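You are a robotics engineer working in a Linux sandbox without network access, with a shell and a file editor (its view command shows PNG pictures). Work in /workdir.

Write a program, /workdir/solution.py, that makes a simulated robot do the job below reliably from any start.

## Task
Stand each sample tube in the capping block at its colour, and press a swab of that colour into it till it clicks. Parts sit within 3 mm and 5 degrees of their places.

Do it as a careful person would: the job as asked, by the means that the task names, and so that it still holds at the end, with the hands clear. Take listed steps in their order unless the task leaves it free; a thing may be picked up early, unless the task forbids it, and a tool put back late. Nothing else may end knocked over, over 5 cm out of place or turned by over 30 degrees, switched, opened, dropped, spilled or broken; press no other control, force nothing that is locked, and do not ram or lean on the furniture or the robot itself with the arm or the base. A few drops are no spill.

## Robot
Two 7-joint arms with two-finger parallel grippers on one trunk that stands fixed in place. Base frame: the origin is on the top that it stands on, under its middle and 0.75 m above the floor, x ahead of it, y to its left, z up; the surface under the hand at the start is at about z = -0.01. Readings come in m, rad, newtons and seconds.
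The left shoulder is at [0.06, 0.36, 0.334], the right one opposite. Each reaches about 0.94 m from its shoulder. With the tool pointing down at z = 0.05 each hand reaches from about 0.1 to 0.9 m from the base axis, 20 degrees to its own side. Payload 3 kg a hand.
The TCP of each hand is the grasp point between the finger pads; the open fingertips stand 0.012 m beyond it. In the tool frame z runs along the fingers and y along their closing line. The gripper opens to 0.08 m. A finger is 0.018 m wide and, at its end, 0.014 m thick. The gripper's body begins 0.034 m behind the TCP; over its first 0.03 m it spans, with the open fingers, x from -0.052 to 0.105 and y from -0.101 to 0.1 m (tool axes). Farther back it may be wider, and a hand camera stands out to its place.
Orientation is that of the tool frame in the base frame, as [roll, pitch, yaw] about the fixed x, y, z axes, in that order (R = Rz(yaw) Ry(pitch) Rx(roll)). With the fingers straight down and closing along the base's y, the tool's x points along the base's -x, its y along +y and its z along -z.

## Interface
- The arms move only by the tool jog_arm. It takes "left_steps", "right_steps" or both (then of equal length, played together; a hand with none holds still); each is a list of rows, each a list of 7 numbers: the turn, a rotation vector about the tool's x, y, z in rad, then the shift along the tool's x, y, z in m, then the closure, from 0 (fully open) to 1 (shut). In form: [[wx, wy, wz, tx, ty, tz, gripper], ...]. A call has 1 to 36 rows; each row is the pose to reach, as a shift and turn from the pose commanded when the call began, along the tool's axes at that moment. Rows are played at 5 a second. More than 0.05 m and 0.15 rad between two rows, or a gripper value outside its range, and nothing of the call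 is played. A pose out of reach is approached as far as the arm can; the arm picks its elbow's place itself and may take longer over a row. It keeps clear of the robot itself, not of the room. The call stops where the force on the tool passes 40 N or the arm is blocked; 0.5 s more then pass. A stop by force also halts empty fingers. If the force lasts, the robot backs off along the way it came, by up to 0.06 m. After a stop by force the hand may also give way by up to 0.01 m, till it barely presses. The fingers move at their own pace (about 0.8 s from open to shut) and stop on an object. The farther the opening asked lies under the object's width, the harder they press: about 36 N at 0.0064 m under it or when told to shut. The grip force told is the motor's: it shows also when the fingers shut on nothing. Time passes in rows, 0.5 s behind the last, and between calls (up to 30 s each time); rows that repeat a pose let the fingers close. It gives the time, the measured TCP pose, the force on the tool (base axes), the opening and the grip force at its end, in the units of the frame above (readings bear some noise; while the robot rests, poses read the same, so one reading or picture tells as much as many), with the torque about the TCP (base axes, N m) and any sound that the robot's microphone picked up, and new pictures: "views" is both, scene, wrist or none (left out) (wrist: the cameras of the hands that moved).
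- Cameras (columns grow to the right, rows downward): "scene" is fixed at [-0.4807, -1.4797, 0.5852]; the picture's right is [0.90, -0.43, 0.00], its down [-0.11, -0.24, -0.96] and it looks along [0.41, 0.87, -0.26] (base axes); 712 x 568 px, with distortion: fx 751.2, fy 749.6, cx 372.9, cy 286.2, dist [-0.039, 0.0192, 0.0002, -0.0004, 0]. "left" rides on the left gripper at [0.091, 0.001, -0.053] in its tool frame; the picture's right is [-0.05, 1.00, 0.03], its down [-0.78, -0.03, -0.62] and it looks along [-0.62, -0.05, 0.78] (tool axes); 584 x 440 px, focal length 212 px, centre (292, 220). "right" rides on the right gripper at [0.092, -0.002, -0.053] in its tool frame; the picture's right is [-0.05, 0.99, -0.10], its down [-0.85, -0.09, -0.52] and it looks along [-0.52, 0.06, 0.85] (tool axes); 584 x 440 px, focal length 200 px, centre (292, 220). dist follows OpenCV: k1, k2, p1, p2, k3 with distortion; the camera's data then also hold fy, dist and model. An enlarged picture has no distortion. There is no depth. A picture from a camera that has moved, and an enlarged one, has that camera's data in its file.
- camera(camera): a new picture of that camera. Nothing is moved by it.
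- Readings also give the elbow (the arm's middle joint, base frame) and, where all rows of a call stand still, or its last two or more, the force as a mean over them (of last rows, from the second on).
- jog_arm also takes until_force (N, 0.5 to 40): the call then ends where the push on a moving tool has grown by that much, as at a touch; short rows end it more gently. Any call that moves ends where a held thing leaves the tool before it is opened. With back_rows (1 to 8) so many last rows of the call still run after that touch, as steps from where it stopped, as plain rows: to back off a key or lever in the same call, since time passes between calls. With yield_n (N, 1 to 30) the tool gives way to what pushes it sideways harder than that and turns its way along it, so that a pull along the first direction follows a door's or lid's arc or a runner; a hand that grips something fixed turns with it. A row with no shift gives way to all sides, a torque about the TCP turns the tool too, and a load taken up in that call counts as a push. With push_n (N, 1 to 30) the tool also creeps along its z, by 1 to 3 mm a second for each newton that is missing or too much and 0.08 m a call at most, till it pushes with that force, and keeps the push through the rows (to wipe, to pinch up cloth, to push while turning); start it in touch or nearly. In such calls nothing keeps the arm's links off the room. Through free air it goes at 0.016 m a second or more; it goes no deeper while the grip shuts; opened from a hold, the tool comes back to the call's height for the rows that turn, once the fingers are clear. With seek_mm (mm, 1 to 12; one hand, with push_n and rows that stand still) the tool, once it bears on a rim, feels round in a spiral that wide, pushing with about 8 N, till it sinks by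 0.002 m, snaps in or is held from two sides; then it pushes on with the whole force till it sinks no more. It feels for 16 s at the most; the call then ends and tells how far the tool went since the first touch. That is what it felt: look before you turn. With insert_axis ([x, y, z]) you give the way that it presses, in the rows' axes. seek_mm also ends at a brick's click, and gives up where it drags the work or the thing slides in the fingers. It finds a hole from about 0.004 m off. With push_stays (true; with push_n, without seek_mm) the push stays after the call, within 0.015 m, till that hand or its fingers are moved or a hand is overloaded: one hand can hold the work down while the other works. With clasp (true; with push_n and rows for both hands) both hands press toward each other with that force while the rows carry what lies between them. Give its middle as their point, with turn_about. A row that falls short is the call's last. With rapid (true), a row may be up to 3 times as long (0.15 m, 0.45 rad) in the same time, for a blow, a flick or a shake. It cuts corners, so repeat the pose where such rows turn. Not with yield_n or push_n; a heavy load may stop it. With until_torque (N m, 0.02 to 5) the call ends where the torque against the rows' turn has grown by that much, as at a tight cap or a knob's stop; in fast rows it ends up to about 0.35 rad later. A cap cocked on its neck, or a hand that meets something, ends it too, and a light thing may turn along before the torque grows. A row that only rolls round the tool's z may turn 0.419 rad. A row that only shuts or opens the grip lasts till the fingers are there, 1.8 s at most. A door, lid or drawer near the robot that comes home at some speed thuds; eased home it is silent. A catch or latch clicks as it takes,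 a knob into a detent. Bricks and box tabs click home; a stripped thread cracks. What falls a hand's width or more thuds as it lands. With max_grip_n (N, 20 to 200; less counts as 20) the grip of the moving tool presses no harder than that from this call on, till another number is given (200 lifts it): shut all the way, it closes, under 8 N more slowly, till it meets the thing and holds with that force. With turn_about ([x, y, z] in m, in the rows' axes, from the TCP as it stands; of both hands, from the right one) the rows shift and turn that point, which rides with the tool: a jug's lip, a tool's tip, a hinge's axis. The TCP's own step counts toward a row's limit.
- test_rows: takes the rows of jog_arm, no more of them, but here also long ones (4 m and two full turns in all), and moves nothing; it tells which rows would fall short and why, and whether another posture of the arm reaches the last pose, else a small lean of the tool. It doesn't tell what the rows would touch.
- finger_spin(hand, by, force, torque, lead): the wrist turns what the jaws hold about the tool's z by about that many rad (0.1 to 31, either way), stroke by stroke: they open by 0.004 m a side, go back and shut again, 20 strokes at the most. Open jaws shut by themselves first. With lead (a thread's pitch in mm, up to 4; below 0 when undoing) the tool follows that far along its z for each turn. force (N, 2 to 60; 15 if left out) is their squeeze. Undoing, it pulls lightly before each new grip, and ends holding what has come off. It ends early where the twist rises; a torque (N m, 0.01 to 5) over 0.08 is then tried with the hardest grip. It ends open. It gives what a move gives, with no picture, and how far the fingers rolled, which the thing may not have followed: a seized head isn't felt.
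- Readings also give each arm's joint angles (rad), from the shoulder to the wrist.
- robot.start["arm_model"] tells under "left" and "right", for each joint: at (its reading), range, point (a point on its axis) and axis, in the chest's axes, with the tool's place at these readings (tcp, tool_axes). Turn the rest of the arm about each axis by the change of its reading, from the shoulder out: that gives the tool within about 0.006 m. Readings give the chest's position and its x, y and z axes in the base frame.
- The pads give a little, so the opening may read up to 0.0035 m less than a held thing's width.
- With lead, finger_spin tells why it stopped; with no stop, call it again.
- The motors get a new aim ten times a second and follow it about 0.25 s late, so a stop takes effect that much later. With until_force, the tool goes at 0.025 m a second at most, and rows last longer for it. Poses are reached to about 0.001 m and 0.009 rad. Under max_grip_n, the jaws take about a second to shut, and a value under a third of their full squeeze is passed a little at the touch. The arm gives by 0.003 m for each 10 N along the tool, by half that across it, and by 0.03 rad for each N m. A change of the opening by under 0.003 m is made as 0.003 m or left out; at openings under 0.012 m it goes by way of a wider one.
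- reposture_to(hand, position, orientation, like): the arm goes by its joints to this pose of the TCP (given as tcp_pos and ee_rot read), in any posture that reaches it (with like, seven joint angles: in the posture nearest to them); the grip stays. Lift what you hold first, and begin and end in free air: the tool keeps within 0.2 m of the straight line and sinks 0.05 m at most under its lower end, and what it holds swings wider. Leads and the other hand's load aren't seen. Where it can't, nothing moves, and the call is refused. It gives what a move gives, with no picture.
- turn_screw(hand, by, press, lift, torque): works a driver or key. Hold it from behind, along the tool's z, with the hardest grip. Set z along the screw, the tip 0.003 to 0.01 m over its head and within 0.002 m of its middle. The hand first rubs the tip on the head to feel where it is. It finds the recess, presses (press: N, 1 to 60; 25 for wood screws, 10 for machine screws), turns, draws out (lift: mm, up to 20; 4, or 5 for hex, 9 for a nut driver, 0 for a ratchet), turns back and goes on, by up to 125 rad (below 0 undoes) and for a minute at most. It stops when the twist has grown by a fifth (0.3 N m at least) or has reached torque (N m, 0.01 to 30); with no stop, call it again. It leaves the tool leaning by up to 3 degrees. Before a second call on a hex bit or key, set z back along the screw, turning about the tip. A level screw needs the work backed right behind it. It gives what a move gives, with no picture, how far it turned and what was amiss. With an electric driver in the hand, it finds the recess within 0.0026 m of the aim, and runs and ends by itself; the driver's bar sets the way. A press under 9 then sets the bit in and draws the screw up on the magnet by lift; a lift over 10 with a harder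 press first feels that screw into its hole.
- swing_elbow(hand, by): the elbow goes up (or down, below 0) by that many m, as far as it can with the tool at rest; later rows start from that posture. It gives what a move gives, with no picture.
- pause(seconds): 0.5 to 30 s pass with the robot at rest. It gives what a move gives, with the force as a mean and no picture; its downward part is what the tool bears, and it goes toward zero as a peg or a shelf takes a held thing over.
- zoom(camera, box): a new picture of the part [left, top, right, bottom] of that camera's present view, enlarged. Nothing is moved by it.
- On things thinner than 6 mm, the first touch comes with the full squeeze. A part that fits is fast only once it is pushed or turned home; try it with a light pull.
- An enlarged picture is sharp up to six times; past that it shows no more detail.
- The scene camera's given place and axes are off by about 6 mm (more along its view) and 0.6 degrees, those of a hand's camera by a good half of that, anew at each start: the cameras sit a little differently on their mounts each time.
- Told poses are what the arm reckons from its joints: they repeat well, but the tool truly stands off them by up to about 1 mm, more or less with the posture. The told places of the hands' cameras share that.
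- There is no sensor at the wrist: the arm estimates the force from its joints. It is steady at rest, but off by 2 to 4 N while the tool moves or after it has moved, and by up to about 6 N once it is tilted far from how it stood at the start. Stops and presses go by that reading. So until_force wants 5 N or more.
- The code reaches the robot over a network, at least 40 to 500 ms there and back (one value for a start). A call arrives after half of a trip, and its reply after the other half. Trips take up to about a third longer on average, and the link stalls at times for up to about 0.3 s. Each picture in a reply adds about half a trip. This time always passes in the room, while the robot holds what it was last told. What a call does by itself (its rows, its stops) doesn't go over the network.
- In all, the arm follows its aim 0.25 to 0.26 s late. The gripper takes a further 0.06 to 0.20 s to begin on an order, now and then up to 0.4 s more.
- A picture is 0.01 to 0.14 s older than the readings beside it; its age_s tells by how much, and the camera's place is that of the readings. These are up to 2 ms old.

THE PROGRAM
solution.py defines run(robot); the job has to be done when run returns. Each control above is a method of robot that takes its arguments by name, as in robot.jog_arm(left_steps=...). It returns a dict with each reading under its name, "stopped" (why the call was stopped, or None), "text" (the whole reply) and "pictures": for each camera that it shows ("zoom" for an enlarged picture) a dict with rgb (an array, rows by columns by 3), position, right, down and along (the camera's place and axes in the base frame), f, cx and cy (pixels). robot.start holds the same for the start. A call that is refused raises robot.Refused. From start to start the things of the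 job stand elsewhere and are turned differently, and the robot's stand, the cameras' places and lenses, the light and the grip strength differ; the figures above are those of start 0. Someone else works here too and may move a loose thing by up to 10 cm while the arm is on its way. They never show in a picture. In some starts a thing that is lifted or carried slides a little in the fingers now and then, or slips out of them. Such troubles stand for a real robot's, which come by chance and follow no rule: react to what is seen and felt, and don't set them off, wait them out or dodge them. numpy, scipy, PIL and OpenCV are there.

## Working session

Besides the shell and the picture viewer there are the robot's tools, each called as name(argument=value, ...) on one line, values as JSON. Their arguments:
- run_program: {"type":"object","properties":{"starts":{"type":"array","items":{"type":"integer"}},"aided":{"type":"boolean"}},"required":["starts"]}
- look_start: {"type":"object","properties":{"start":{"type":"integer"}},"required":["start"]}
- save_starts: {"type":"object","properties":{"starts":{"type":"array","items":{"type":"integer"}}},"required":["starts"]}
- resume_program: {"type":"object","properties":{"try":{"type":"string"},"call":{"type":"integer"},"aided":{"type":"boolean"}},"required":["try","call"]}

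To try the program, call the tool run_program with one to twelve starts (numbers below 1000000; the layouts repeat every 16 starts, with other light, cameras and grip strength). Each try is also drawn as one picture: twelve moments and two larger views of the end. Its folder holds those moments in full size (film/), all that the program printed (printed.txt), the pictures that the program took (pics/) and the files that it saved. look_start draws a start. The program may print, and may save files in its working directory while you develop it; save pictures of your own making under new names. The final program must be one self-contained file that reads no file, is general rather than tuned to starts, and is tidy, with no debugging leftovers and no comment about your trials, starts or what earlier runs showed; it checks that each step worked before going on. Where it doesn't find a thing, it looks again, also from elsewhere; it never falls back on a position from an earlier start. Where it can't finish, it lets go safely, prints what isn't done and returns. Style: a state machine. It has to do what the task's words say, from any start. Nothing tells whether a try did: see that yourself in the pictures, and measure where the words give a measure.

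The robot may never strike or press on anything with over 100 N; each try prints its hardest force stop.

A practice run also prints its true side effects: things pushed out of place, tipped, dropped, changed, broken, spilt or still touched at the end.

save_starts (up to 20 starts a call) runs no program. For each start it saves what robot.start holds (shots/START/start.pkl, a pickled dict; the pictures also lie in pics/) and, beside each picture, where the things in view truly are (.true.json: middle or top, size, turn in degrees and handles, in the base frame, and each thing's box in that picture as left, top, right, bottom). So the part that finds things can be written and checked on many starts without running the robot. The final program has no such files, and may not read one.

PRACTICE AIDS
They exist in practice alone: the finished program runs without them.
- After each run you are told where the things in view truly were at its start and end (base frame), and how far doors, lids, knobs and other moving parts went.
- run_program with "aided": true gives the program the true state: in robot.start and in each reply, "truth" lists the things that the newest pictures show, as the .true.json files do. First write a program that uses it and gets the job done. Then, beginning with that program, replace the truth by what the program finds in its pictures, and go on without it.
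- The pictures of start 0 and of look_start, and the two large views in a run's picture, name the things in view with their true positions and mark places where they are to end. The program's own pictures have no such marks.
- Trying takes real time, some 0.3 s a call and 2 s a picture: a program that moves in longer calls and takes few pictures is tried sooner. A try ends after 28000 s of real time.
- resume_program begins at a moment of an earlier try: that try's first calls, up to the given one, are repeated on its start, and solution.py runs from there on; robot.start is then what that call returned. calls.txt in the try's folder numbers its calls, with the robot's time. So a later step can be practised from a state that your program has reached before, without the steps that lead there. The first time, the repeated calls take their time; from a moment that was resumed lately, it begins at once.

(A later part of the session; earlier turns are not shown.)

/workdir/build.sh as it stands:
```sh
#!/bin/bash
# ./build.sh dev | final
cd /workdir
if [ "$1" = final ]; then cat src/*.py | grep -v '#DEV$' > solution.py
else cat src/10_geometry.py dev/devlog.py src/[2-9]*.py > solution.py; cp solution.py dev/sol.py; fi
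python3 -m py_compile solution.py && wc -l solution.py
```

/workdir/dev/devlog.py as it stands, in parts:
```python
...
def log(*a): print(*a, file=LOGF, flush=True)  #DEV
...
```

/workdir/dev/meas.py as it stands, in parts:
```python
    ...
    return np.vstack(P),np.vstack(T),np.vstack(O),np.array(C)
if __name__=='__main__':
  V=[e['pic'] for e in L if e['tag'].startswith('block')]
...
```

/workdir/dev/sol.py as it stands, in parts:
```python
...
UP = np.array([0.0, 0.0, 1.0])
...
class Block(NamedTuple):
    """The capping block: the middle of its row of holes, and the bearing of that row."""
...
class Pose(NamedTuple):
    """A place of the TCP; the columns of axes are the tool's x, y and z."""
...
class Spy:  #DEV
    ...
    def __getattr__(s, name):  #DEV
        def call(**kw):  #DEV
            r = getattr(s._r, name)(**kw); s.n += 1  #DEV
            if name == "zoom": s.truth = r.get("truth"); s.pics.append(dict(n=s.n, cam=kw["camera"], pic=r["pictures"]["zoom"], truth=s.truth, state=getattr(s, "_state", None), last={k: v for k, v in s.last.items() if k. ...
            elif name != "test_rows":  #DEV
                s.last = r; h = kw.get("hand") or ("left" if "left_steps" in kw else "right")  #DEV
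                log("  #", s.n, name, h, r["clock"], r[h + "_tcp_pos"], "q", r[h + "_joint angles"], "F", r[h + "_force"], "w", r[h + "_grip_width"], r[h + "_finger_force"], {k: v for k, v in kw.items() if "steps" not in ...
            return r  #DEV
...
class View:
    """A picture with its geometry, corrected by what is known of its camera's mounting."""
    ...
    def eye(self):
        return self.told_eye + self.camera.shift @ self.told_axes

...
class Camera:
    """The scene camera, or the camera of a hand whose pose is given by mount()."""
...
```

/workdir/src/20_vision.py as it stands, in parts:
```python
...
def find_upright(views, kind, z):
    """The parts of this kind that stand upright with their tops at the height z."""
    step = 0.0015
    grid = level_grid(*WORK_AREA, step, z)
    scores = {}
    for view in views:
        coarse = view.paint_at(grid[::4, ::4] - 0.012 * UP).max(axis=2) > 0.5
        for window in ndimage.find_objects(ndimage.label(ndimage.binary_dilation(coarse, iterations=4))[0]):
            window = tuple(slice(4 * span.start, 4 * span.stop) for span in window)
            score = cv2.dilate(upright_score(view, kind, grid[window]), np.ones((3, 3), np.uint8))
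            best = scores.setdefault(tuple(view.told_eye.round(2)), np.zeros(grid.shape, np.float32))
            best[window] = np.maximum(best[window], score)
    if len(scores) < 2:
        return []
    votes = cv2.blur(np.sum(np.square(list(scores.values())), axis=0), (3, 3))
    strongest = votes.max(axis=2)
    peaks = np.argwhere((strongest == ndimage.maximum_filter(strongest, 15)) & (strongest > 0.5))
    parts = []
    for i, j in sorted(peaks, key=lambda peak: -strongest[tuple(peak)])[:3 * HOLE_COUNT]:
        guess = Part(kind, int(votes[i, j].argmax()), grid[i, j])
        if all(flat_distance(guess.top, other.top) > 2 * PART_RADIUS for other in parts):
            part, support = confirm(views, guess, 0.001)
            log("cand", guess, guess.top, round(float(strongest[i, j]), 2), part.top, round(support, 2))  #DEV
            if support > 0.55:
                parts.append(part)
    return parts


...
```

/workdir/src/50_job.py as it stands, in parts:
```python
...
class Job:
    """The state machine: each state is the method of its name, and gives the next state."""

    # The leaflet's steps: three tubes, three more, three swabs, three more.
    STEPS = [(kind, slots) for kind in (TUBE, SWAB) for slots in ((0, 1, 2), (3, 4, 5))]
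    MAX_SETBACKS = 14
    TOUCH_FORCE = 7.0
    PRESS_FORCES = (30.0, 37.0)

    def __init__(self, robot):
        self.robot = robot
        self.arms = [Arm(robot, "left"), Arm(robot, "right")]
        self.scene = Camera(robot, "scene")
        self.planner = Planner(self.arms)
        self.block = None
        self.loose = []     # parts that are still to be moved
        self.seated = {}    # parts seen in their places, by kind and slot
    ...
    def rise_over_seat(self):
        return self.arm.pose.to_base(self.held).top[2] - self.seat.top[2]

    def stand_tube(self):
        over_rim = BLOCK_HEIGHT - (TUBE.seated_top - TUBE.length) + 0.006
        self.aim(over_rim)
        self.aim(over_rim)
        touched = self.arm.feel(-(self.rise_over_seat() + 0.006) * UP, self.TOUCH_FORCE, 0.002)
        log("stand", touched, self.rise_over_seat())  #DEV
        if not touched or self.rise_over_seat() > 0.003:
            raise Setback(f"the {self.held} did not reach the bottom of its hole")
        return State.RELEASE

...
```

```bash
cd /workdir && grep 'cand.*tube' runs/010_start7/log.txt | cut -c1-200; cat dev/mont.py; cat dev/common.py; ls dev; python3 - <<'E'
import pickle
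L=pickle.load(open('runs/010_start7/log.pkl','rb'))
for i,p in enumerate(L['pics']): print(i,p['n'],p['cam'],p['state'],round(p['pic']['f']), end=' | ')
E
```

```text
cand blue tube [0.316  0.222  0.1001] 2.37 [0.3156 0.2211 0.1013] 0.89
cand red tube [0.2635 0.219  0.1001] 2.23 [0.2638 0.2186 0.101 ] 0.87
cand green tube [0.313  0.2655 0.1001] 1.41 [0.3132 0.2645 0.1017] 0.56
cand red tube [0.3115 0.309  0.1001] 1.4 [0.309  0.3101 0.1001] 0.61
cand green tube [0.262  0.264  0.1001] 1.17 [0.2614 0.262  0.1014] 0.56
cand blue tube [0.2575 0.3075 0.1001] 0.78 [0.2572 0.3075 0.0997] 0.46
cand blue tube [0.3145 0.222  0.1001] 5.05 [0.3156 0.2211 0.1013] 0.9
cand red tube [0.2635 0.219  0.1001] 4.76 [0.2638 0.2184 0.1011] 0.92
cand red tube [0.31   0.3105 0.1001] 2.89 [0.3093 0.31   0.1005] 0.85
cand blue tube [0.2575 0.3075 0.1001] 2.45 [0.2575 0.3072 0.1003] 0.74
cand green tube [0.313  0.2655 0.1001] 2.36 [0.3133 0.2646 0.1016] 0.55
cand green tube [0.262  0.2625 0.1001] 1.93 [0.2615 0.262  0.1014] 0.49
cand red tube [ 0.2425 -0.351   0.1001] 0.6 [ 0.243  -0.3485  0.1   ] 0.14
cand blue tube [ 0.298  -0.36    0.1001] 0.57 [ 0.2943 -0.3579  0.1007] 0.24
cand green tube [ 0.2905 -0.408   0.1001] 0.55 [ 0.2911 -0.4054  0.1001] 0.1
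cand blue tube [ 0.2335 -0.3975  0.1001] 0.55 [ 0.2333 -0.3965  0.1001] 0.06
cand green tube [ 0.307  -0.312   0.1001] 0.54 [ 0.3081 -0.3105  0.1004] 0.17
cand blue tube [0.1915 0.0435 0.1001] 0.51 [0.1889 0.0452 0.1   ] 0.24
cand blue tube [ 0.184  -0.0555  0.1001] 0.5 [ 0.1799 -0.0564  0.1   ] 0.24
import sys,cv2,numpy as np
out,cols,*fs=sys.argv[1:]; cols=int(cols)
ims=[cv2.imread(f) for f in fs]; h,w=ims[0].shape[:2]
s=min(1,1750/(w*cols)); w,h=int(w*s),int(h*s)
ims=[cv2.resize(i,(w,h),interpolation=cv2.INTER_AREA) for i in ims]
for i,f in zip(ims,fs): cv2.putText(i,f.split('/')[-1][:-4],(3,14),0,0.5,(0,255,255),1)
while len(ims)%cols: ims.append(ims[0]*0)
cv2.imwrite('/workdir/pics/'+out+'.png',np.vstack([np.hstack(ims[k:k+cols]) for k in range(0,len(ims),cols)]))
import json,numpy as np,pickle,cv2
np.set_printoptions(precision=4,suppress=True,linewidth=170)
def shot(i): return pickle.load(open(f'/workdir/shots/{i}/start.pkl','rb'))
def truth(i):
    th={}
    for k in (i%16,i%16+16):
      for cam in ['scene','left','right']:
        for t in json.load(open(f'/workdir/shots/{k}/pics/000_{cam}.true.json'))['things']:
            if k!=i%16 and (t['name'].endswith('sample tube') or 'capped' in t['name']): continue
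            th[(t['name'],tuple(t['centre']))]=t
    return list(th.values())
base0.py
blocks.json
blocks.py
c7.npy
col.py
common.py
devlog.py
film.py
meas.py
meas2.py
mont.py
sol.py
t_survey.py
0 3 left FIND_BLOCK 424 | 1 8 right FIND_BLOCK 443 | 2 11 scene FIND_BLOCK 858 | 3 14 left CALIBRATE 392 | 4 17 left CALIBRATE 537 | 5 20 left CALIBRATE 407 | 6 23 left CALIBRATE 484 | 7 30 right CALIBRATE 423 | 8 33 right CALIBRATE 558 | 9 36 right CALIBRATE 447 | 10 39 right CALIBRATE 497 | 11 46 left SURVEY 181 | 12 47 left SURVEY 902 | 13 48 left SURVEY 902 | 14 49 left SURVEY 903 | 15 52 left SURVEY 181 | 16 53 left SURVEY 722 | 17 54 left SURVEY 902 | 18 55 left SURVEY 728 | 19 56 left SURVEY 902 | 20 61 right SURVEY 225 | 21 62 right SURVEY 1122 | 22 63 right SURVEY 1067 | 23 64 right SURVEY 1052 | 24 67 right SURVEY 225 | 25 68 right SURVEY 776 | 26 69 right SURVEY 1058 | 27 70 right SURVEY 785 | 28 71 right SURVEY 1122 | 29 76 left SURVEY 181 | 30 77 left SURVEY 903 | 31 78 left SURVEY 902 | 32 79 left SURVEY 902 | 33 80 left SURVEY 902 | 34 83 left SURVEY 181 | 35 84 left SURVEY 886 | 36 85 left SURVEY 903 | 37 86 left SURVEY 748 | 38 87 left SURVEY 903 | 39 90 left SURVEY 181 | 40 91 left SURVEY 793 | 41 92 left SURVEY 902 | 42 93 left SURVEY 903 | 43 98 right SURVEY 225 | 44 99 right SURVEY 924 | 45 100 right SURVEY 1122 | 46 101 right SURVEY 1063 | 47 104 right SURVEY 225 | 48 105 right SURVEY 905 | 49 106 right SURVEY 1123 | 50 107 right SURVEY 755 | 51 108 right SURVEY 1123 | 52 111 right SURVEY 225 | 53 112 right SURVEY 1123 | 54 113 right SURVEY 931 | 55 119 right APPROACH 737 | 56 126 right GRASP 422 | 57 129 right STAND_TUBE 351 | 58 134 right STAND_TUBE 378 | 59 141 right CHECK 797 | 60 147 right APPROACH 754 | 61 155 right GRASP 422 | 62 158 right STAND_TUBE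 356 | 63 163 right STAND_TUBE 392 | 64 167 right CHECK 804 | 65 170 right APPROACH 741 | 66 177 right GRASP 421 | 67 180 right STAND_TUBE 348 | 68 183 right STAND_TUBE 378 | 69 189 right CHECK 804 | 70 192 right APPROACH 847 | 71 195 right GRASP 458 | 72 198 right STAND_TUBE 389 | 73 201 right STAND_TUBE 414 | 
```

```bash
cd /workdir && cat > dev/replay.py <<'E'
"""helpers to look at a logged run offline"""
import pickle, cv2, numpy as np, sys, os, importlib.util
np.set_printoptions(precision=4, suppress=True, linewidth=200)
def load_sol():
    cwd=os.getcwd(); os.chdir('/tmp')
    spec=importlib.util.spec_from_file_location('sol','/workdir/dev/sol.py'); m=importlib.util.module_from_spec(spec); sys.modules['sol']=m; spec.loader.exec_module(m); os.chdir(cwd)
    m.log=lambda *a: None
    return m
S=load_sol()
class Cam:
    def __init__(s,turn,shift): s.turn,s.shift=turn,shift
    def correct(s,e): S.Camera.correct(s,e)
class Run:
    def __init__(s,name):
        import glob
        s.dir=glob.glob(f'/workdir/runs/{name}*')[0]
        s.L=pickle.load(open(s.dir+'/log.pkl','rb')); s.pics=s.L['pics']; ex=s.L['extra']
        s.cams={n:Cam(*ex[n][:2]) if n in ex else Cam(np.eye(3),np.zeros(3)) for n in ('left','right','scene')}
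        bl=[ex[n][2] for n in ('left','right') if n in ex]
        s.block=S.Block(np.mean([b[0] for b in bl],0),np.mean([b[1] for b in bl]),bl[0][2]) if bl else None
    def view(s,i):
        e=s.pics[i]; return S.View(dict(e['pic'],rgb=cv2.imdecode(e['pic']['rgb'],1)),s.cams[e['cam']])
    def pose(s,i):
        e=s.pics[i]; c=e['cam']; return S.Pose(np.array(e['last'][c+'_tcp_pos']),S.Rotation.from_euler('xyz',e['last'][c+'_ee_rot']).as_matrix())
    def index(s,n): return [i for i,e in enumerate(s.pics) if e['n']==n][0]
    def list(s):
        print(' | '.join(f"{i} #{p['n']} {p['cam'][0]} {p['state']} {round(p['pic']['f'])}" for i,p in enumerate(s.pics)))
def bgr(v): return np.ascontiguousarray(v.rgb.astype(np.uint8)[...,::-1])
def sheet(ims,cols,out,labels=None):
    h,w=ims[0].shape[:2]; k=min(1.0,1750/(w*cols)); w,h=int(w*k),int(h*k)
    ims=[cv2.resize(i,(w,h),interpolation=cv2.INTER_AREA) for i in ims]
    for i,l in zip(ims,labels or []): cv2.putText(i,str(l),(3,14),0,0.5,(0,255,255),1)
    while len(ims)%cols: ims.append(ims[0]*0)
    cv2.imwrite(f'/workdir/pics/{out}.png',np.vstack([np.hstack(ims[k:k+cols]) for k in range(0,len(ims),cols)]))
if __name__=='__main__':
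    r=Run(sys.argv[1])
    if len(sys.argv)==2: r.list()
    else:
        ids=[r.index(int(a[1:])) if a[0]=='#' else int(a) for a in sys.argv[3:]]
        sheet([bgr(r.view(i)) for i in ids],int(sys.argv[2]),'r',[f"{i} #{r.pics[i]['n']} {r.pics[i]['state']}" for i in ids])
E
python3 dev/replay.py 010 3 12 13 16 30 31 44
```

```text
(no output)
```

View /workdir/pics/r.png

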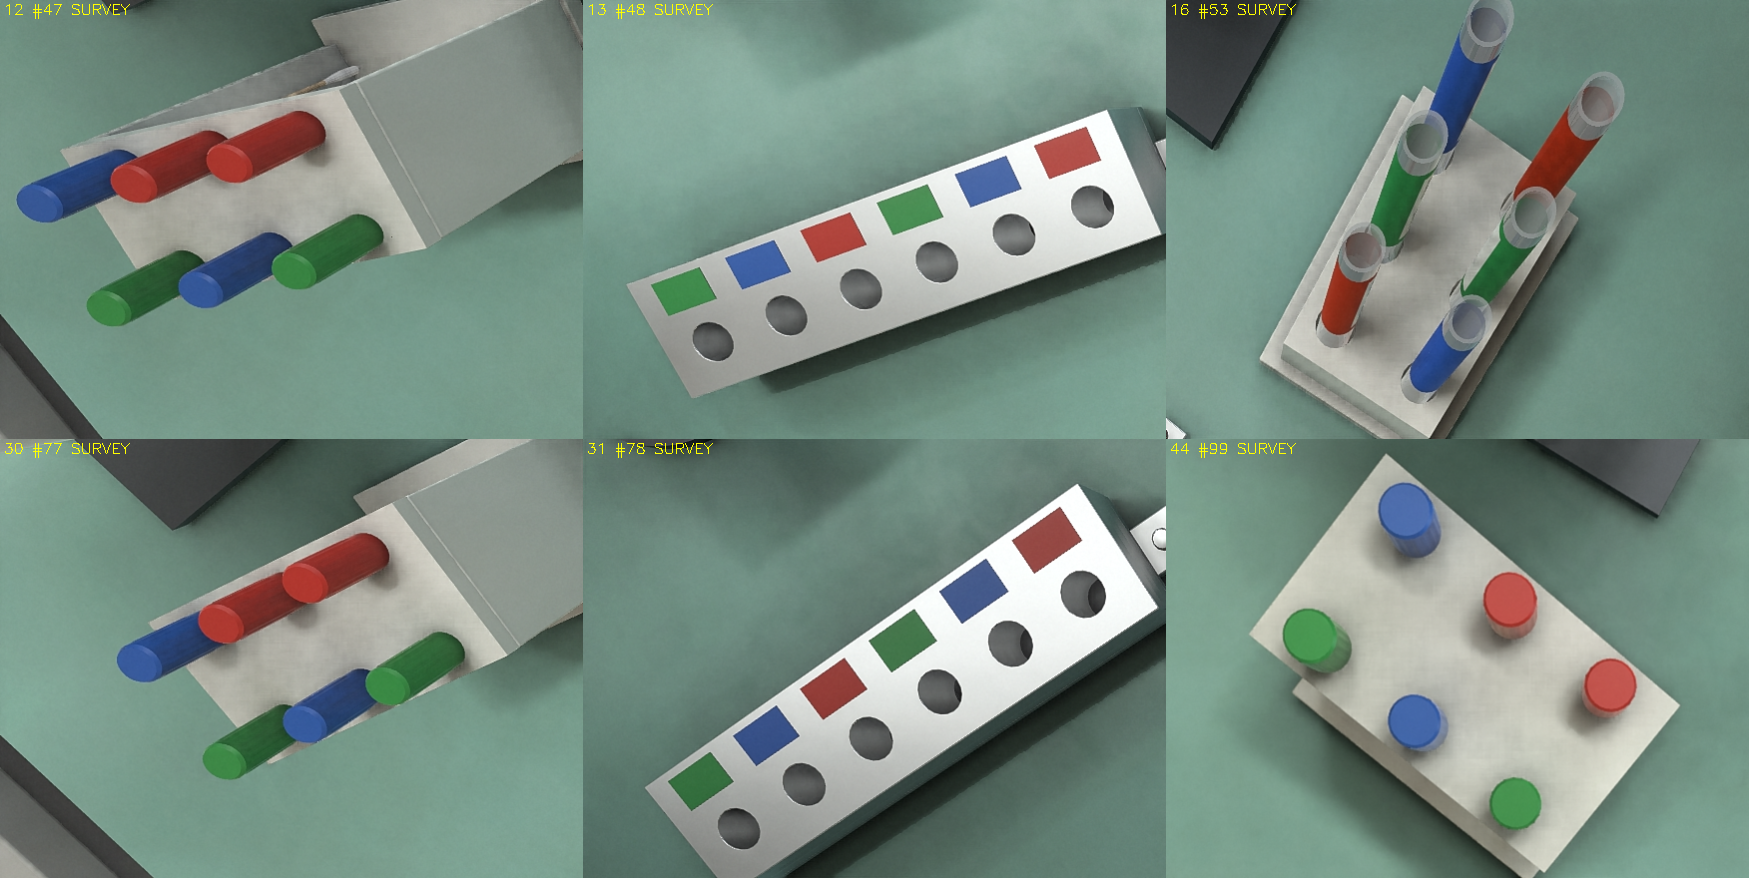

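```bash
cd /workdir && python3 - <<'E'
import re
def sub(f,a,b):
    s=open(f).read(); assert s.count(a)==1,(f,a,s.count(a)); open(f,'w').write(s.replace(a,b))
sub('src/20_vision.py','if support > 0.55:','if support > 0.4:')
sub('src/50_job.py','''(self.rise_over_seat() + 0.006) * UP, self.TOUCH_FORCE, 0.002)''','''(self.rise_over_seat() + 0.01) * UP, self.INSERT_FORCE, 0.002)''')
sub('src/50_job.py','''    TOUCH_FORCE = 7.0
''','''    TOUCH_FORCE = 7.0
    INSERT_FORCE = 14.0
''')
E
cat > dev/ed.py <<'E'
def sub(f,a,b):
    f='/workdir/src/'+f if '/' not in f else f
    s=open(f).read(); assert s.count(a)==1,(f,a,s.count(a)); open(f,'w').write(s.replace(a,b))
def between(f,a,b,new):
    """replace from the start of a up to (not including) b"""
    f='/workdir/src/'+f if '/' not in f else f
    s=open(f).read(); assert s.count(a)==1,(f,a,s.count(a)); i=s.index(a); j=s.index(b,i+1) if b else len(s); open(f,'w').write(s[:i]+new+s[j:])
E
./build.sh dev; nproc
```

```text
1346 solution.py
2
```

run_program(starts=[7,3,9], aided=true)

```text
start 7: the program ran to its end; ended at 451 s after 231 calls; force stops 0; side effects: sample swab is still touched; picture: runs/011_start7/film.png
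truly, at the start (base frame, m): red sample tube middle [0.309, 0.31, 0.05], turned 134.0 degrees; blue sample tube middle [0.257, 0.307, 0.05], turned 128.0 degrees; green sample tube middle [0.312, 0.266, 0.05], turned -82.0 degrees; red sample tube middle [0.262, 0.219, 0.05], turned 117.0 degrees; blue sample tube middle [0.314, 0.222, 0.05], turned 140.0 degrees; green sample tube middle [0.26, 0.263, 0.05], turned 110.0 degrees; red capped swab middle [0.251, -0.244, 0.066], turned -134.0 degrees; blue capped swab middle [0.236, -0.33, 0.066], turned -27.0 degrees; green capped swab middle [0.287, -0.34, 0.066], turned -128.0 degrees; red capped swab middle [0.243, -0.287, 0.066], turned 17.0 degrees; blue capped swab middle [0.294, -0.296, 0.066], turned 124.0 degrees; green capped swab middle [0.302, -0.253, 0.066], turned -176.0 degrees; leaflet middle [0.553, 0.022, 0.127], turned -97.0 degrees; taped carton of sample tubes middle [0.634, 0.443, 0.074], turned -97.0 degrees; white tube holder middle [0.286, 0.265, 0.008], turned -87.0 degrees; white swab holder middle [0.269, -0.292, 0.045], turned -100.0 degrees
truly, at the end (base frame, m): red sample tube middle [0.206, -0.028, 0.05], turned 133.0 degrees; blue sample tube middle [0.204, -0.068, 0.05], turned 136.0 degrees; green sample tube middle [0.21, 0.012, 0.05], turned -81.0 degrees; red sample tube middle [0.216, 0.091, 0.05], turned 118.0 degrees; blue sample tube middle [0.212, 0.052, 0.05], turned 140.0 degrees; green sample tube middle [0.201, -0.107, 0.05], turned 101.0 degrees; red capped swab middle [0.217, 0.091, 0.07], turned -128.0 degrees; blue capped swab middle [0.235, -0.33, 0.066], turned -27.0 degrees; green capped swab middle [0.287, -0.34, 0.066], turned -128.0 degrees; red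 capped swab middle [0.243, -0.287, 0.066], turned 17.0 degrees; blue capped swab middle [0.294, -0.296, 0.066], turned 124.0 degrees; green capped swab middle [0.302, -0.253, 0.066], turned -176.0 degrees; white tube holder middle [0.286, 0.265, 0.008], turned -87.0 degrees; leaflet middle [0.553, 0.022, 0.127], turned -97.0 degrees; white swab holder middle [0.269, -0.292, 0.045], turned -100.0 degrees
PRESS_SWAB: the red swab did not click

start 3: the program ran to its end; ended at 301 s after 182 calls; force stops 0; side effects: sample tube is still touched; picture: runs/011_start3/film.png
truly, at the start (base frame, m): red sample tube middle [0.319, -0.288, 0.055], turned 48.0 degrees; blue sample tube middle [0.267, -0.285, 0.055], turned 24.0 degrees; green sample tube middle [0.27, -0.241, 0.055], turned 118.0 degrees; red sample tube middle [0.322, -0.244, 0.055], turned 7.0 degrees; blue sample tube middle [0.272, -0.197, 0.055], turned -136.0 degrees; green sample tube middle [0.324, -0.2, 0.055], turned 105.0 degrees; red capped swab middle [0.279, 0.259, 0.071], turned 14.0 degrees; blue capped swab middle [0.232, 0.185, 0.071], turned 166.0 degrees; green capped swab middle [0.235, 0.287, 0.071], turned 112.0 degrees; red capped swab middle [0.255, 0.222, 0.071], turned -48.0 degrees; blue capped swab middle [0.212, 0.25, 0.071], turned -167.0 degrees; green capped swab middle [0.188, 0.213, 0.071], turned 57.0 degrees; leaflet middle [0.568, -0.102, 0.132], turned -88.0 degrees; white tube holder middle [0.296, -0.242, 0.013], turned 87.0 degrees; taped carton of sample tubes middle [0.508, 0.448, 0.079], turned -73.0 degrees
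truly, at the end (base frame, m): red sample tube middle [0.159, 0.085, 0.055], turned 48.0 degrees; red sample tube middle [0.162, -0.035, 0.055], turned 7.0 degrees; blue sample tube middle [0.164, -0.076, 0.126], turned -148.0 degrees; green sample tube middle [0.324, -0.2, 0.055], turned 105.0 degrees; red capped swab middle [0.279, 0.259, 0.071], turned 14.0 degrees; blue capped swab middle [0.232, 0.185, 0.071], turned 166.0 degrees; green capped swab middle [0.235, 0.287, 0.071], turned 112.0 degrees; red capped swab middle [0.255, 0.222, 0.071], turned -48.0 degrees; blue capped swab middle [0.212, 0.25, 0.071], turned -167.0 degrees; green capped swab middle [0.188, 0.213, 0.071], turned 57.0 degrees; white tube holder middle [0.296, -0.242, 0.013], turned 87.0 degrees; white swab holder middle [0.233, 0.236, 0.05], turned 57.0 degrees; leaflet middle [0.568, -0.102, 0.132], turned -88.0 degrees
STAND_TUBE: the blue tube is not to be seen in the fingers

start 9: the program ran to its end; ended at 81 s after 41 calls; force stops 0; side effects: none; picture: runs/011_start9/film.png
truly, at the start (base frame, m): red sample tube middle [0.218, -0.053, 0.048], turned -137.0 degrees; blue sample tube middle [0.204, -0.003, 0.048], turned 49.0 degrees; green sample tube middle [0.119, -0.026, 0.048], turned 109.0 degrees; red sample tube middle [0.175, -0.065, 0.048], turned -67.0 degrees; blue sample tube middle [0.133, -0.076, 0.048], turned 43.0 degrees; green sample tube middle [0.161, -0.015, 0.048], turned 74.0 degrees; red capped swab middle [0.401, 0.134, 0.064], turned 4.0 degrees; blue capped swab middle [0.431, 0.217, 0.064], turned -113.0 degrees; green capped swab middle [0.45, 0.117, 0.064], turned -36.0 degrees; red capped swab middle [0.465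, 0.158, 0.064], turned -33.0 degrees; blue capped swab middle [0.416, 0.176, 0.064], turned 20.0 degrees; green capped swab middle [0.48, 0.199, 0.064], turned 157.0 degrees; leaflet middle [0.573, 0.001, 0.125], turned -140.0 degrees; white swab holder middle [0.44, 0.167, 0.043], turned -110.0 degrees
truly, at the end (base frame, m): red sample tube middle [0.218, -0.053, 0.048], turned -137.0 degrees; blue sample tube middle [0.204, -0.003, 0.048], turned 49.0 degrees; green sample tube middle [0.119, -0.026, 0.048], turned 109.0 degrees; red sample tube middle [0.175, -0.065, 0.048], turned -67.0 degrees; blue sample tube middle [0.133, -0.076, 0.048], turned 43.0 degrees; green sample tube middle [0.161, -0.015, 0.048], turned 74.0 degrees; red capped swab middle [0.401, 0.134, 0.064], turned 4.0 degrees; blue capped swab middle [0.431, 0.217, 0.064], turned -113.0 degrees; green capped swab middle [0.45, 0.117, 0.064], turned -36.0 degrees; red capped swab middle [0.465, 0.158, 0.064], turned -33.0 degrees; blue capped swab middle [0.416, 0.176, 0.064], turned 20.0 degrees; green capped swab middle [0.48, 0.199, 0.064], turned 157.0 degrees; leaflet middle [0.573, 0.001, 0.125], turned -140.0 degrees; white swab holder middle [0.44, 0.167, 0.043], turned -110.0 degrees; white tube holder middle [0.168, -0.04, 0.006], turned -165.0 degrees
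CALIBRATE: stopped in row 13 (right hand): the arm was blocked; the commanded pose is now the measured one
```

```bash
cd /workdir; tail -42 runs/011_start7/log.txt | cut -c1-620; echo; tail -8 runs/011_start3/log.txt | cut -c1-320; echo; tail -22 runs/011_start9/log.txt | cut -c1-380; python3 dev/replay.py 011_start3 | tail -c 300
```

```text
approach red swab [ 0.0003 -0.0002 -0.0002] ERR [ 0.6 -0.   1. ] tilt 0.1/0
STATE GRASP 23.9
  # 211 jog_arm left 411.5 [0.2519, -0.2443, 0.1469] q [0.84, 0.602, 0.473, 1.758, -0.274, 0.99, 0.384] F [1.6, -1.6, -0.5] w 0.0301 0.0 {} []
  # 212 jog_arm left 412.7 [0.2514, -0.2441, 0.1469] q [0.846, 0.604, 0.469, 1.752, -0.284, 1.0, 0.384] F [1.4, -0.8, -0.4] w 0.0301 0.1 {} []
  # 213 jog_arm left 415.1 [0.2518, -0.2435, 0.1144] q [0.86, 0.658, 0.45, 1.756, -0.309, 0.944, 0.396] F [0.5, 0.0, 0.5] w 0.0301 0.0 {'until_force': 7.0} []
  # 214 jog_arm left 416.4 [0.2511, -0.2444, 0.1143] q [0.857, 0.661, 0.454, 1.751, -0.302, 0.948, 0.391] F [0.0, -1.0, 0.3] w 0.0301 0.1 {} []
  # 215 jog_arm left 417.6 [0.2515, -0.2441, 0.1145] q [0.855, 0.656, 0.454, 1.761, -0.3, 0.932, 0.396] F [0.6, 0.0, -0.3] w 0.0301 0.0 {} []
  # 216 jog_arm left 418.7 [0.2524, -0.2441, 0.1129] q [0.862, 0.661, 0.449, 1.752, -0.311, 0.944, 0.396] F [1.5, -1.0, -0.4] w 0.0301 0.0 {} []
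  # 217 jog_arm left 420.3 [0.2524, -0.2441, 0.113] q [0.862, 0.661, 0.449, 1.752, -0.311, 0.944, 0.396] F [1.5, -1.0, -0.4] w 0.0177 42.6 {} []
  # 218 zoom {'camera': 'left', 'box': [186, 184, 417, 359]}
  held share 0.78
held [ 2.2071 -0.0357 -9.0277] [ 0.1426  0.0091 -0.9897] change [ 0.4152  0.6331 -0.2145] 0.22 ERR [-0.2  0.4  1.2] tilt 0.2/1
STATE CARRY 24.0
  # 219 jog_arm left 423.4 [0.2518, -0.2438, 0.1412] q [0.85, 0.613, 0.464, 1.752, -0.288, 0.99, 0.386] F [1.8, -1.2, 0.0] w 0.0177 43.2 {} []
  # 220 jog_arm left 427.8 [0.2163, 0.0919, 0.2501] q [0.665, -0.593, 0.379, 2.803, 0.258, 1.061, -0.054] F [2.0, -1.6, -0.9] w 0.0177 42.8 {} []
STATE THREAD_SWAB 24.0
  # 221 zoom {'camera': 'left', 'box': [171, 160, 435, 359]}
  held share 0.76
held [ 1.9281  0.2301 -9.1739] [ 0.1469  0.0094 -0.9891] change [-0.279   0.2658 -0.1462] 0.25 ERR [0.6 0.  1.5] tilt 0.7/1
  upright 0.64
tube [-0.0004  0.0001  0.0001] [0.0017 0.0024 1.    ] ERR [-0.5  0.1  0.8] tilt 0.2/0
aim [-0.4373  0.0575 70.1262]
  # 222 jog_arm left 429.9 [0.2163, 0.0918, 0.2501] q [0.665, -0.597, 0.384, 2.806, 0.255, 1.058, -0.049] F [1.8, -1.5, -0.9] w 0.0177 43.3 {} []
  # 223 jog_arm left 431.0 [0.2155, 0.0918, 0.2506] q [0.667, -0.595, 0.38, 2.803, 0.258, 1.065, -0.052] F [1.8, -0.6, -2.1] w 0.0177 42.9 {} []
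  # 224 jog_arm left 432.2 [0.2157, 0.0918, 0.2505] q [0.665, -0.595, 0.38, 2.803, 0.258, 1.065, -0.052] F [1.6, -0.7, -1.8] w 0.0177 42.5 {} []
  # 225 jog_arm left 438.0 [0.2166, 0.0912, 0.132] q [0.616, -0.236, 0.475, 2.904, 0.232, 0.602, -0.005] F [1.7, -0.8, 1.6] w 0.0177 42.6 {'until_force': 7.0} []
  # 226 zoom {'camera': 'left', 'box': [189, 187, 418, 360]}
  held share 0.66
held [ 1.8596 -0.3866 -9.0139] [ 0.1493  0.0071 -0.9888] change [-0.0685 -0.6166  0.16  ] 0.19 ERR [-0.   0.   1.2] tilt 0.3/0
  upright 0.76
tube [-0.0006 -0.0003  0.0002] [-0.0026 -0.0011  1.    ] ERR [-0.4 -0.1  0.8] tilt 0.2/0
aim [-0.5962 -0.2982 70.1515]
  # 227 jog_arm left 440.0 [0.2164, 0.0918, 0.132] q [0.62, -0.236, 0.468, 2.904, 0.241, 0.609, -0.017] F [2.1, -0.5, 1.5] w 0.0177 43.0 {} []
  # 228 jog_arm left 441.2 [0.2153, 0.0919, 0.133] q [0.621, -0.241, 0.468, 2.906, 0.244, 0.613, -0.017] F [1.7, -0.2, 1.2] w 0.0177 42.5 {} []
  # 229 jog_arm left 442.4 [0.2167, 0.0917, 0.1322] q [0.613, -0.236, 0.476, 2.902, 0.222, 0.613, 0.002] F [1.9, -0.2, 1.2] w 0.0177 42.9 {} []
STATE PRESS_SWAB 24.4
  # 230 jog_arm left 447.9 [0.2173, 0.0907, 0.117] q [0.593, -0.168, 0.489, 2.899, 0.19, 0.552, 0.024] F [-0.2, 0.3, 0.7] w 0.0177 42.7 {'until_force': 30.0} [('heard', 'snap'), ('stopped in row 23 (left hand)', "the force on the tool changed by as much as was asked; the commanded pose now lies on the row's line, as far along as the tool got")]
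press 0.0005308278419245693  [0.0229, -0.3791, 0.6581]|left joints allow a turn about the tool's z of: [3.84, -2.618]|chest position: [0.0001, -0.0001, 0.3342]|chest axes: [[1.0, 0.0, 0.0], [0.0, 1.0, 0.0], [0.0, 0.0, 1.0]]|head pan, tilt: [0.047, 1.134]|heard: snap|stopped in row 23 (left hand): the force on the tool changed by as much as was asked; the commanded pose now lies on the row's line, as far along as the tool got
  # 231 jog_arm left 451.1 [0.2177, 0.0891, 0.1172] q [0.592, -0.164, 0.49, 2.896, 0.188, 0.552, 0.026] F [1.1, -1.4, -0.1] w 0.0177 42.3 {'until_force': 37.0} [('stopped in row 11 (left hand)', "the force on the tool changed by as much as was asked; the commanded pose now lies on the row's line, as far along as the tool got")]
press 0.0007303585847926175 lbow: [0.0229, -0.3791, 0.6581]|left joints allow a turn about the tool's z of: [3.84, -2.618]|chest position: [0.0001, -0.0001, 0.3342]|chest axes: [[1.0, 0.0, 0.0001], [0.0, 1.0, 0.0], [-0.0001, 0.0, 1.0]]|head pan, tilt: [0.047, 1.134]|stopped in row 11 (left hand): the force on the tool changed by as much as was asked; the commanded pose now lies on the row's line, as far along as the tool got
SETBACK PRESS_SWAB the red swab did not click
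STATE RECOVER 24.4

STATE CARRY 19.5
  # 180 jog_arm left 297.3 [0.2721, -0.1973, 0.1208] q [0.501, 0.592, 0.73, 2.014, -0.574, 0.757, 0.883] F [0.1, -0.6, -1.0] w 0.0179 27.8 {} []
  # 181 jog_arm left 300.9 [0.1635, -0.0765, 0.1701] q [0.152, -0.028, 1.192, 2.564, 0.045, 0.59, 0.433] F [-0.7, -0.8, 0.3] w 0.0179 27.8 {} []
STATE STAND_TUBE 19.5
  # 182 zoom {'camera': 'left', 'box': [140, 169, 447, 400]}
  held share 0.07
SETBACK STAND_TUBE the blue tube is not to be seen in the fingers
STATE RECOVER 19.6

  # 14 zoom {'camera': 'left', 'box': [294, 0, 570, 208]}
  # 16 jog_arm left 26.9 [0.261, 0.1969, 0.2705] q [0.243, -0.641, 0.428, 2.749, 0.202, 1.396, -0.206] F [-0.7, -1.4, -2.4] w 0.0301 0.0 {} []
  # 17 zoom {'camera': 'left', 'box': [214, 131, 368, 247]}
  # 19 jog_arm left 33.6 [0.2885, 0.1688, 0.1891] q [0.717, -0.457, -0.18, 2.932, 0.337, 0.822, -2.19] F [1.5, -1.6, -0.5] w 0.0301 0.1 {} []
  # 20 zoom {'camera': 'left', 'box': [6, 0, 294, 217]}
  # 22 jog_arm left 38.0 [0.3165, 0.1409, 0.18] q [0.792, -0.361, -0.101, 2.906, -0.059, 0.597, -2.656] F [0.4, -0.8, -0.8] w 0.0301 0.0 {} []
  # 23 zoom {'camera': 'left', 'box': [147, 160, 332, 299]}
  # 25 jog_arm left 46.4 [0.3703, 0.3278, 0.6322] q [-0.063, -0.618, 0.093, 1.862, 0.054, 1.894, -0.848] F [0.4, -0.9, -2.1] w 0.0301 0.1 {} []
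  # 26 jog_arm left 49.9 [0.3601, 0.3562, 0.7495] q [-0.29, -0.398, 0.164, 1.306, 0.084, 2.225, -0.101] F [-0.3, -0.7, -2.7] w 0.0301 0.0 {} []
  # 27 reposture_to left 51.5 [0.3598, 0.3562, 0.7499] q [-0.01, -0.387, 0.012, 1.306, 0.009, 2.222, -0.01] F [-2.5, -1.7, -2.3] w 0.0301 0.0 {'hand': 'left', 'position': [0.3599686001682843, 0.35565961832553933, 0.75], 'orientation': [3.141592653589793, 0.0, 3.1271242098861824], 'like': [0.014468443703610685, -0.47, 0.0, 1.39, 0.0, 2.22, 0.0]} []
calib left Block(centre=array([0.2556, 0.1946, 0.0277]), yaw=-2.364335820146522, colours=(0, 2, 1, 0, 2, 1)) [0.79 1.   0.9  1.  ] [-0.0003 -0.0029 -0.006 ]
  # 29 jog_arm right 59.5 [0.2535, 0.1944, 0.2002] q [0.679, 0.291, 0.593, 2.14, -0.501, 0.695, 1.281] F [4.4, 0.9, 1.1] w 0.0299 0.0 {} []
  # 30 zoom {'camera': 'right', 'box': [108, 0, 425, 238]}
  # 32 jog_arm right 64.1 [0.2551, 0.1943, 0.2701] q [0.62, 0.546, 0.764, 1.587, -0.314, 1.562, 0.227] F [3.3, -0.8, 1.9] w 0.0299 0.0 {} []
  # 33 zoom {'camera': 'right', 'box': [196, 165, 396, 315]}
  # 35 jog_arm right 70.1 [0.2553, 0.1953, 0.1898] q [0.066, 0.7, 1.164, 2.058, -0.387, 0.813, -1.325] F [0.6, -1.0, 1.9] w 0.0299 0.0 {} []
  # 36 zoom {'camera': 'right', 'box': [107, 53, 375, 256]}
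  # 38 jog_arm right 75.1 [0.2555, 0.1946, 0.1807] q [0.152, 0.726, 1.187, 2.012, -0.822, 0.997, -2.176] F [1.2, 1.3, 1.6] w 0.0299 0.0 {} []
  # 39 zoom {'camera': 'right', 'box': [81, 53, 399, 293]}
  # 41 jog_arm right 80.6 [0.3817, 0.0328, 0.3302] q [-0.815, 0.55, 1.848, 2.183, -0.574, 1.182, -2.276] F [2.6, 0.2, 2.3] w 0.0299 0.1 {} [('the right forearm leant on something, up to 68 N', ''), ('hardest press of base, trunk or arm so far', '47 N'), ('stops so far', 1), ('stopped in row 13 (right hand)', 'the arm was blocked; the commanded pose is now the measured one')]
SETBACK CALIBRATE stopped in row 13 (right hand): the arm was blocked; the commanded pose is now the measured one
STATE RECOVER 2.2
 746 | 41 #128 l GRASP 431 | 42 #131 l STAND_TUBE 362 | 43 #135 l STAND_TUBE 390 | 44 #139 l CHECK 780 | 45 #142 l APPROACH 763 | 46 #151 l GRASP 434 | 47 #154 l STAND_TUBE 366 | 48 #159 l STAND_TUBE 390 | 49 #166 l CHECK 791 | 50 #172 l APPROACH 769 | 51 #179 l GRASP 429 | 52 #182 l STAND_TUBE 358
```

```bash
cd /workdir && python3 dev/replay.py 011_start3 3 50 51 52; python3 - <<'E'
import sys; sys.path.insert(0,'dev')
from replay import *
r=Run('011_start3')
print([t for t in r.pics[52]['truth'] if 'blue sample' in t['name']])
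E
ls runs/011_start9 runs/011_start9/film
```

```text
[{'name': 'blue sample tube', 'centre': [0.16, 0.044, 0.055], 'size': [0.018, 0.018, 0.1], 'yaw': 24.0, 'tilt': 0, 'foot_top_z': [0.005, 0.105]}, {'name': 'blue sample tube', 'centre': [0.164, -0.076, 0.126], 'size': [0.018, 0.018, 0.1], 'yaw': -148.0, 'tilt': 0, 'foot_top_z': [0.076, 0.176]}]
runs/011_start9:
calls.txt
film
film.png
log.pkl
log.txt
pics
printed.txt
solution.py

runs/011_start9/film:
00_0s.png
01_7s.png
02_22s.png
03_27s.png
04_34s.png
05_39s.png
06_52s.png
07_60s.png
08_65s.png
09_70s.png
10_81s.png
11_81s.png
```

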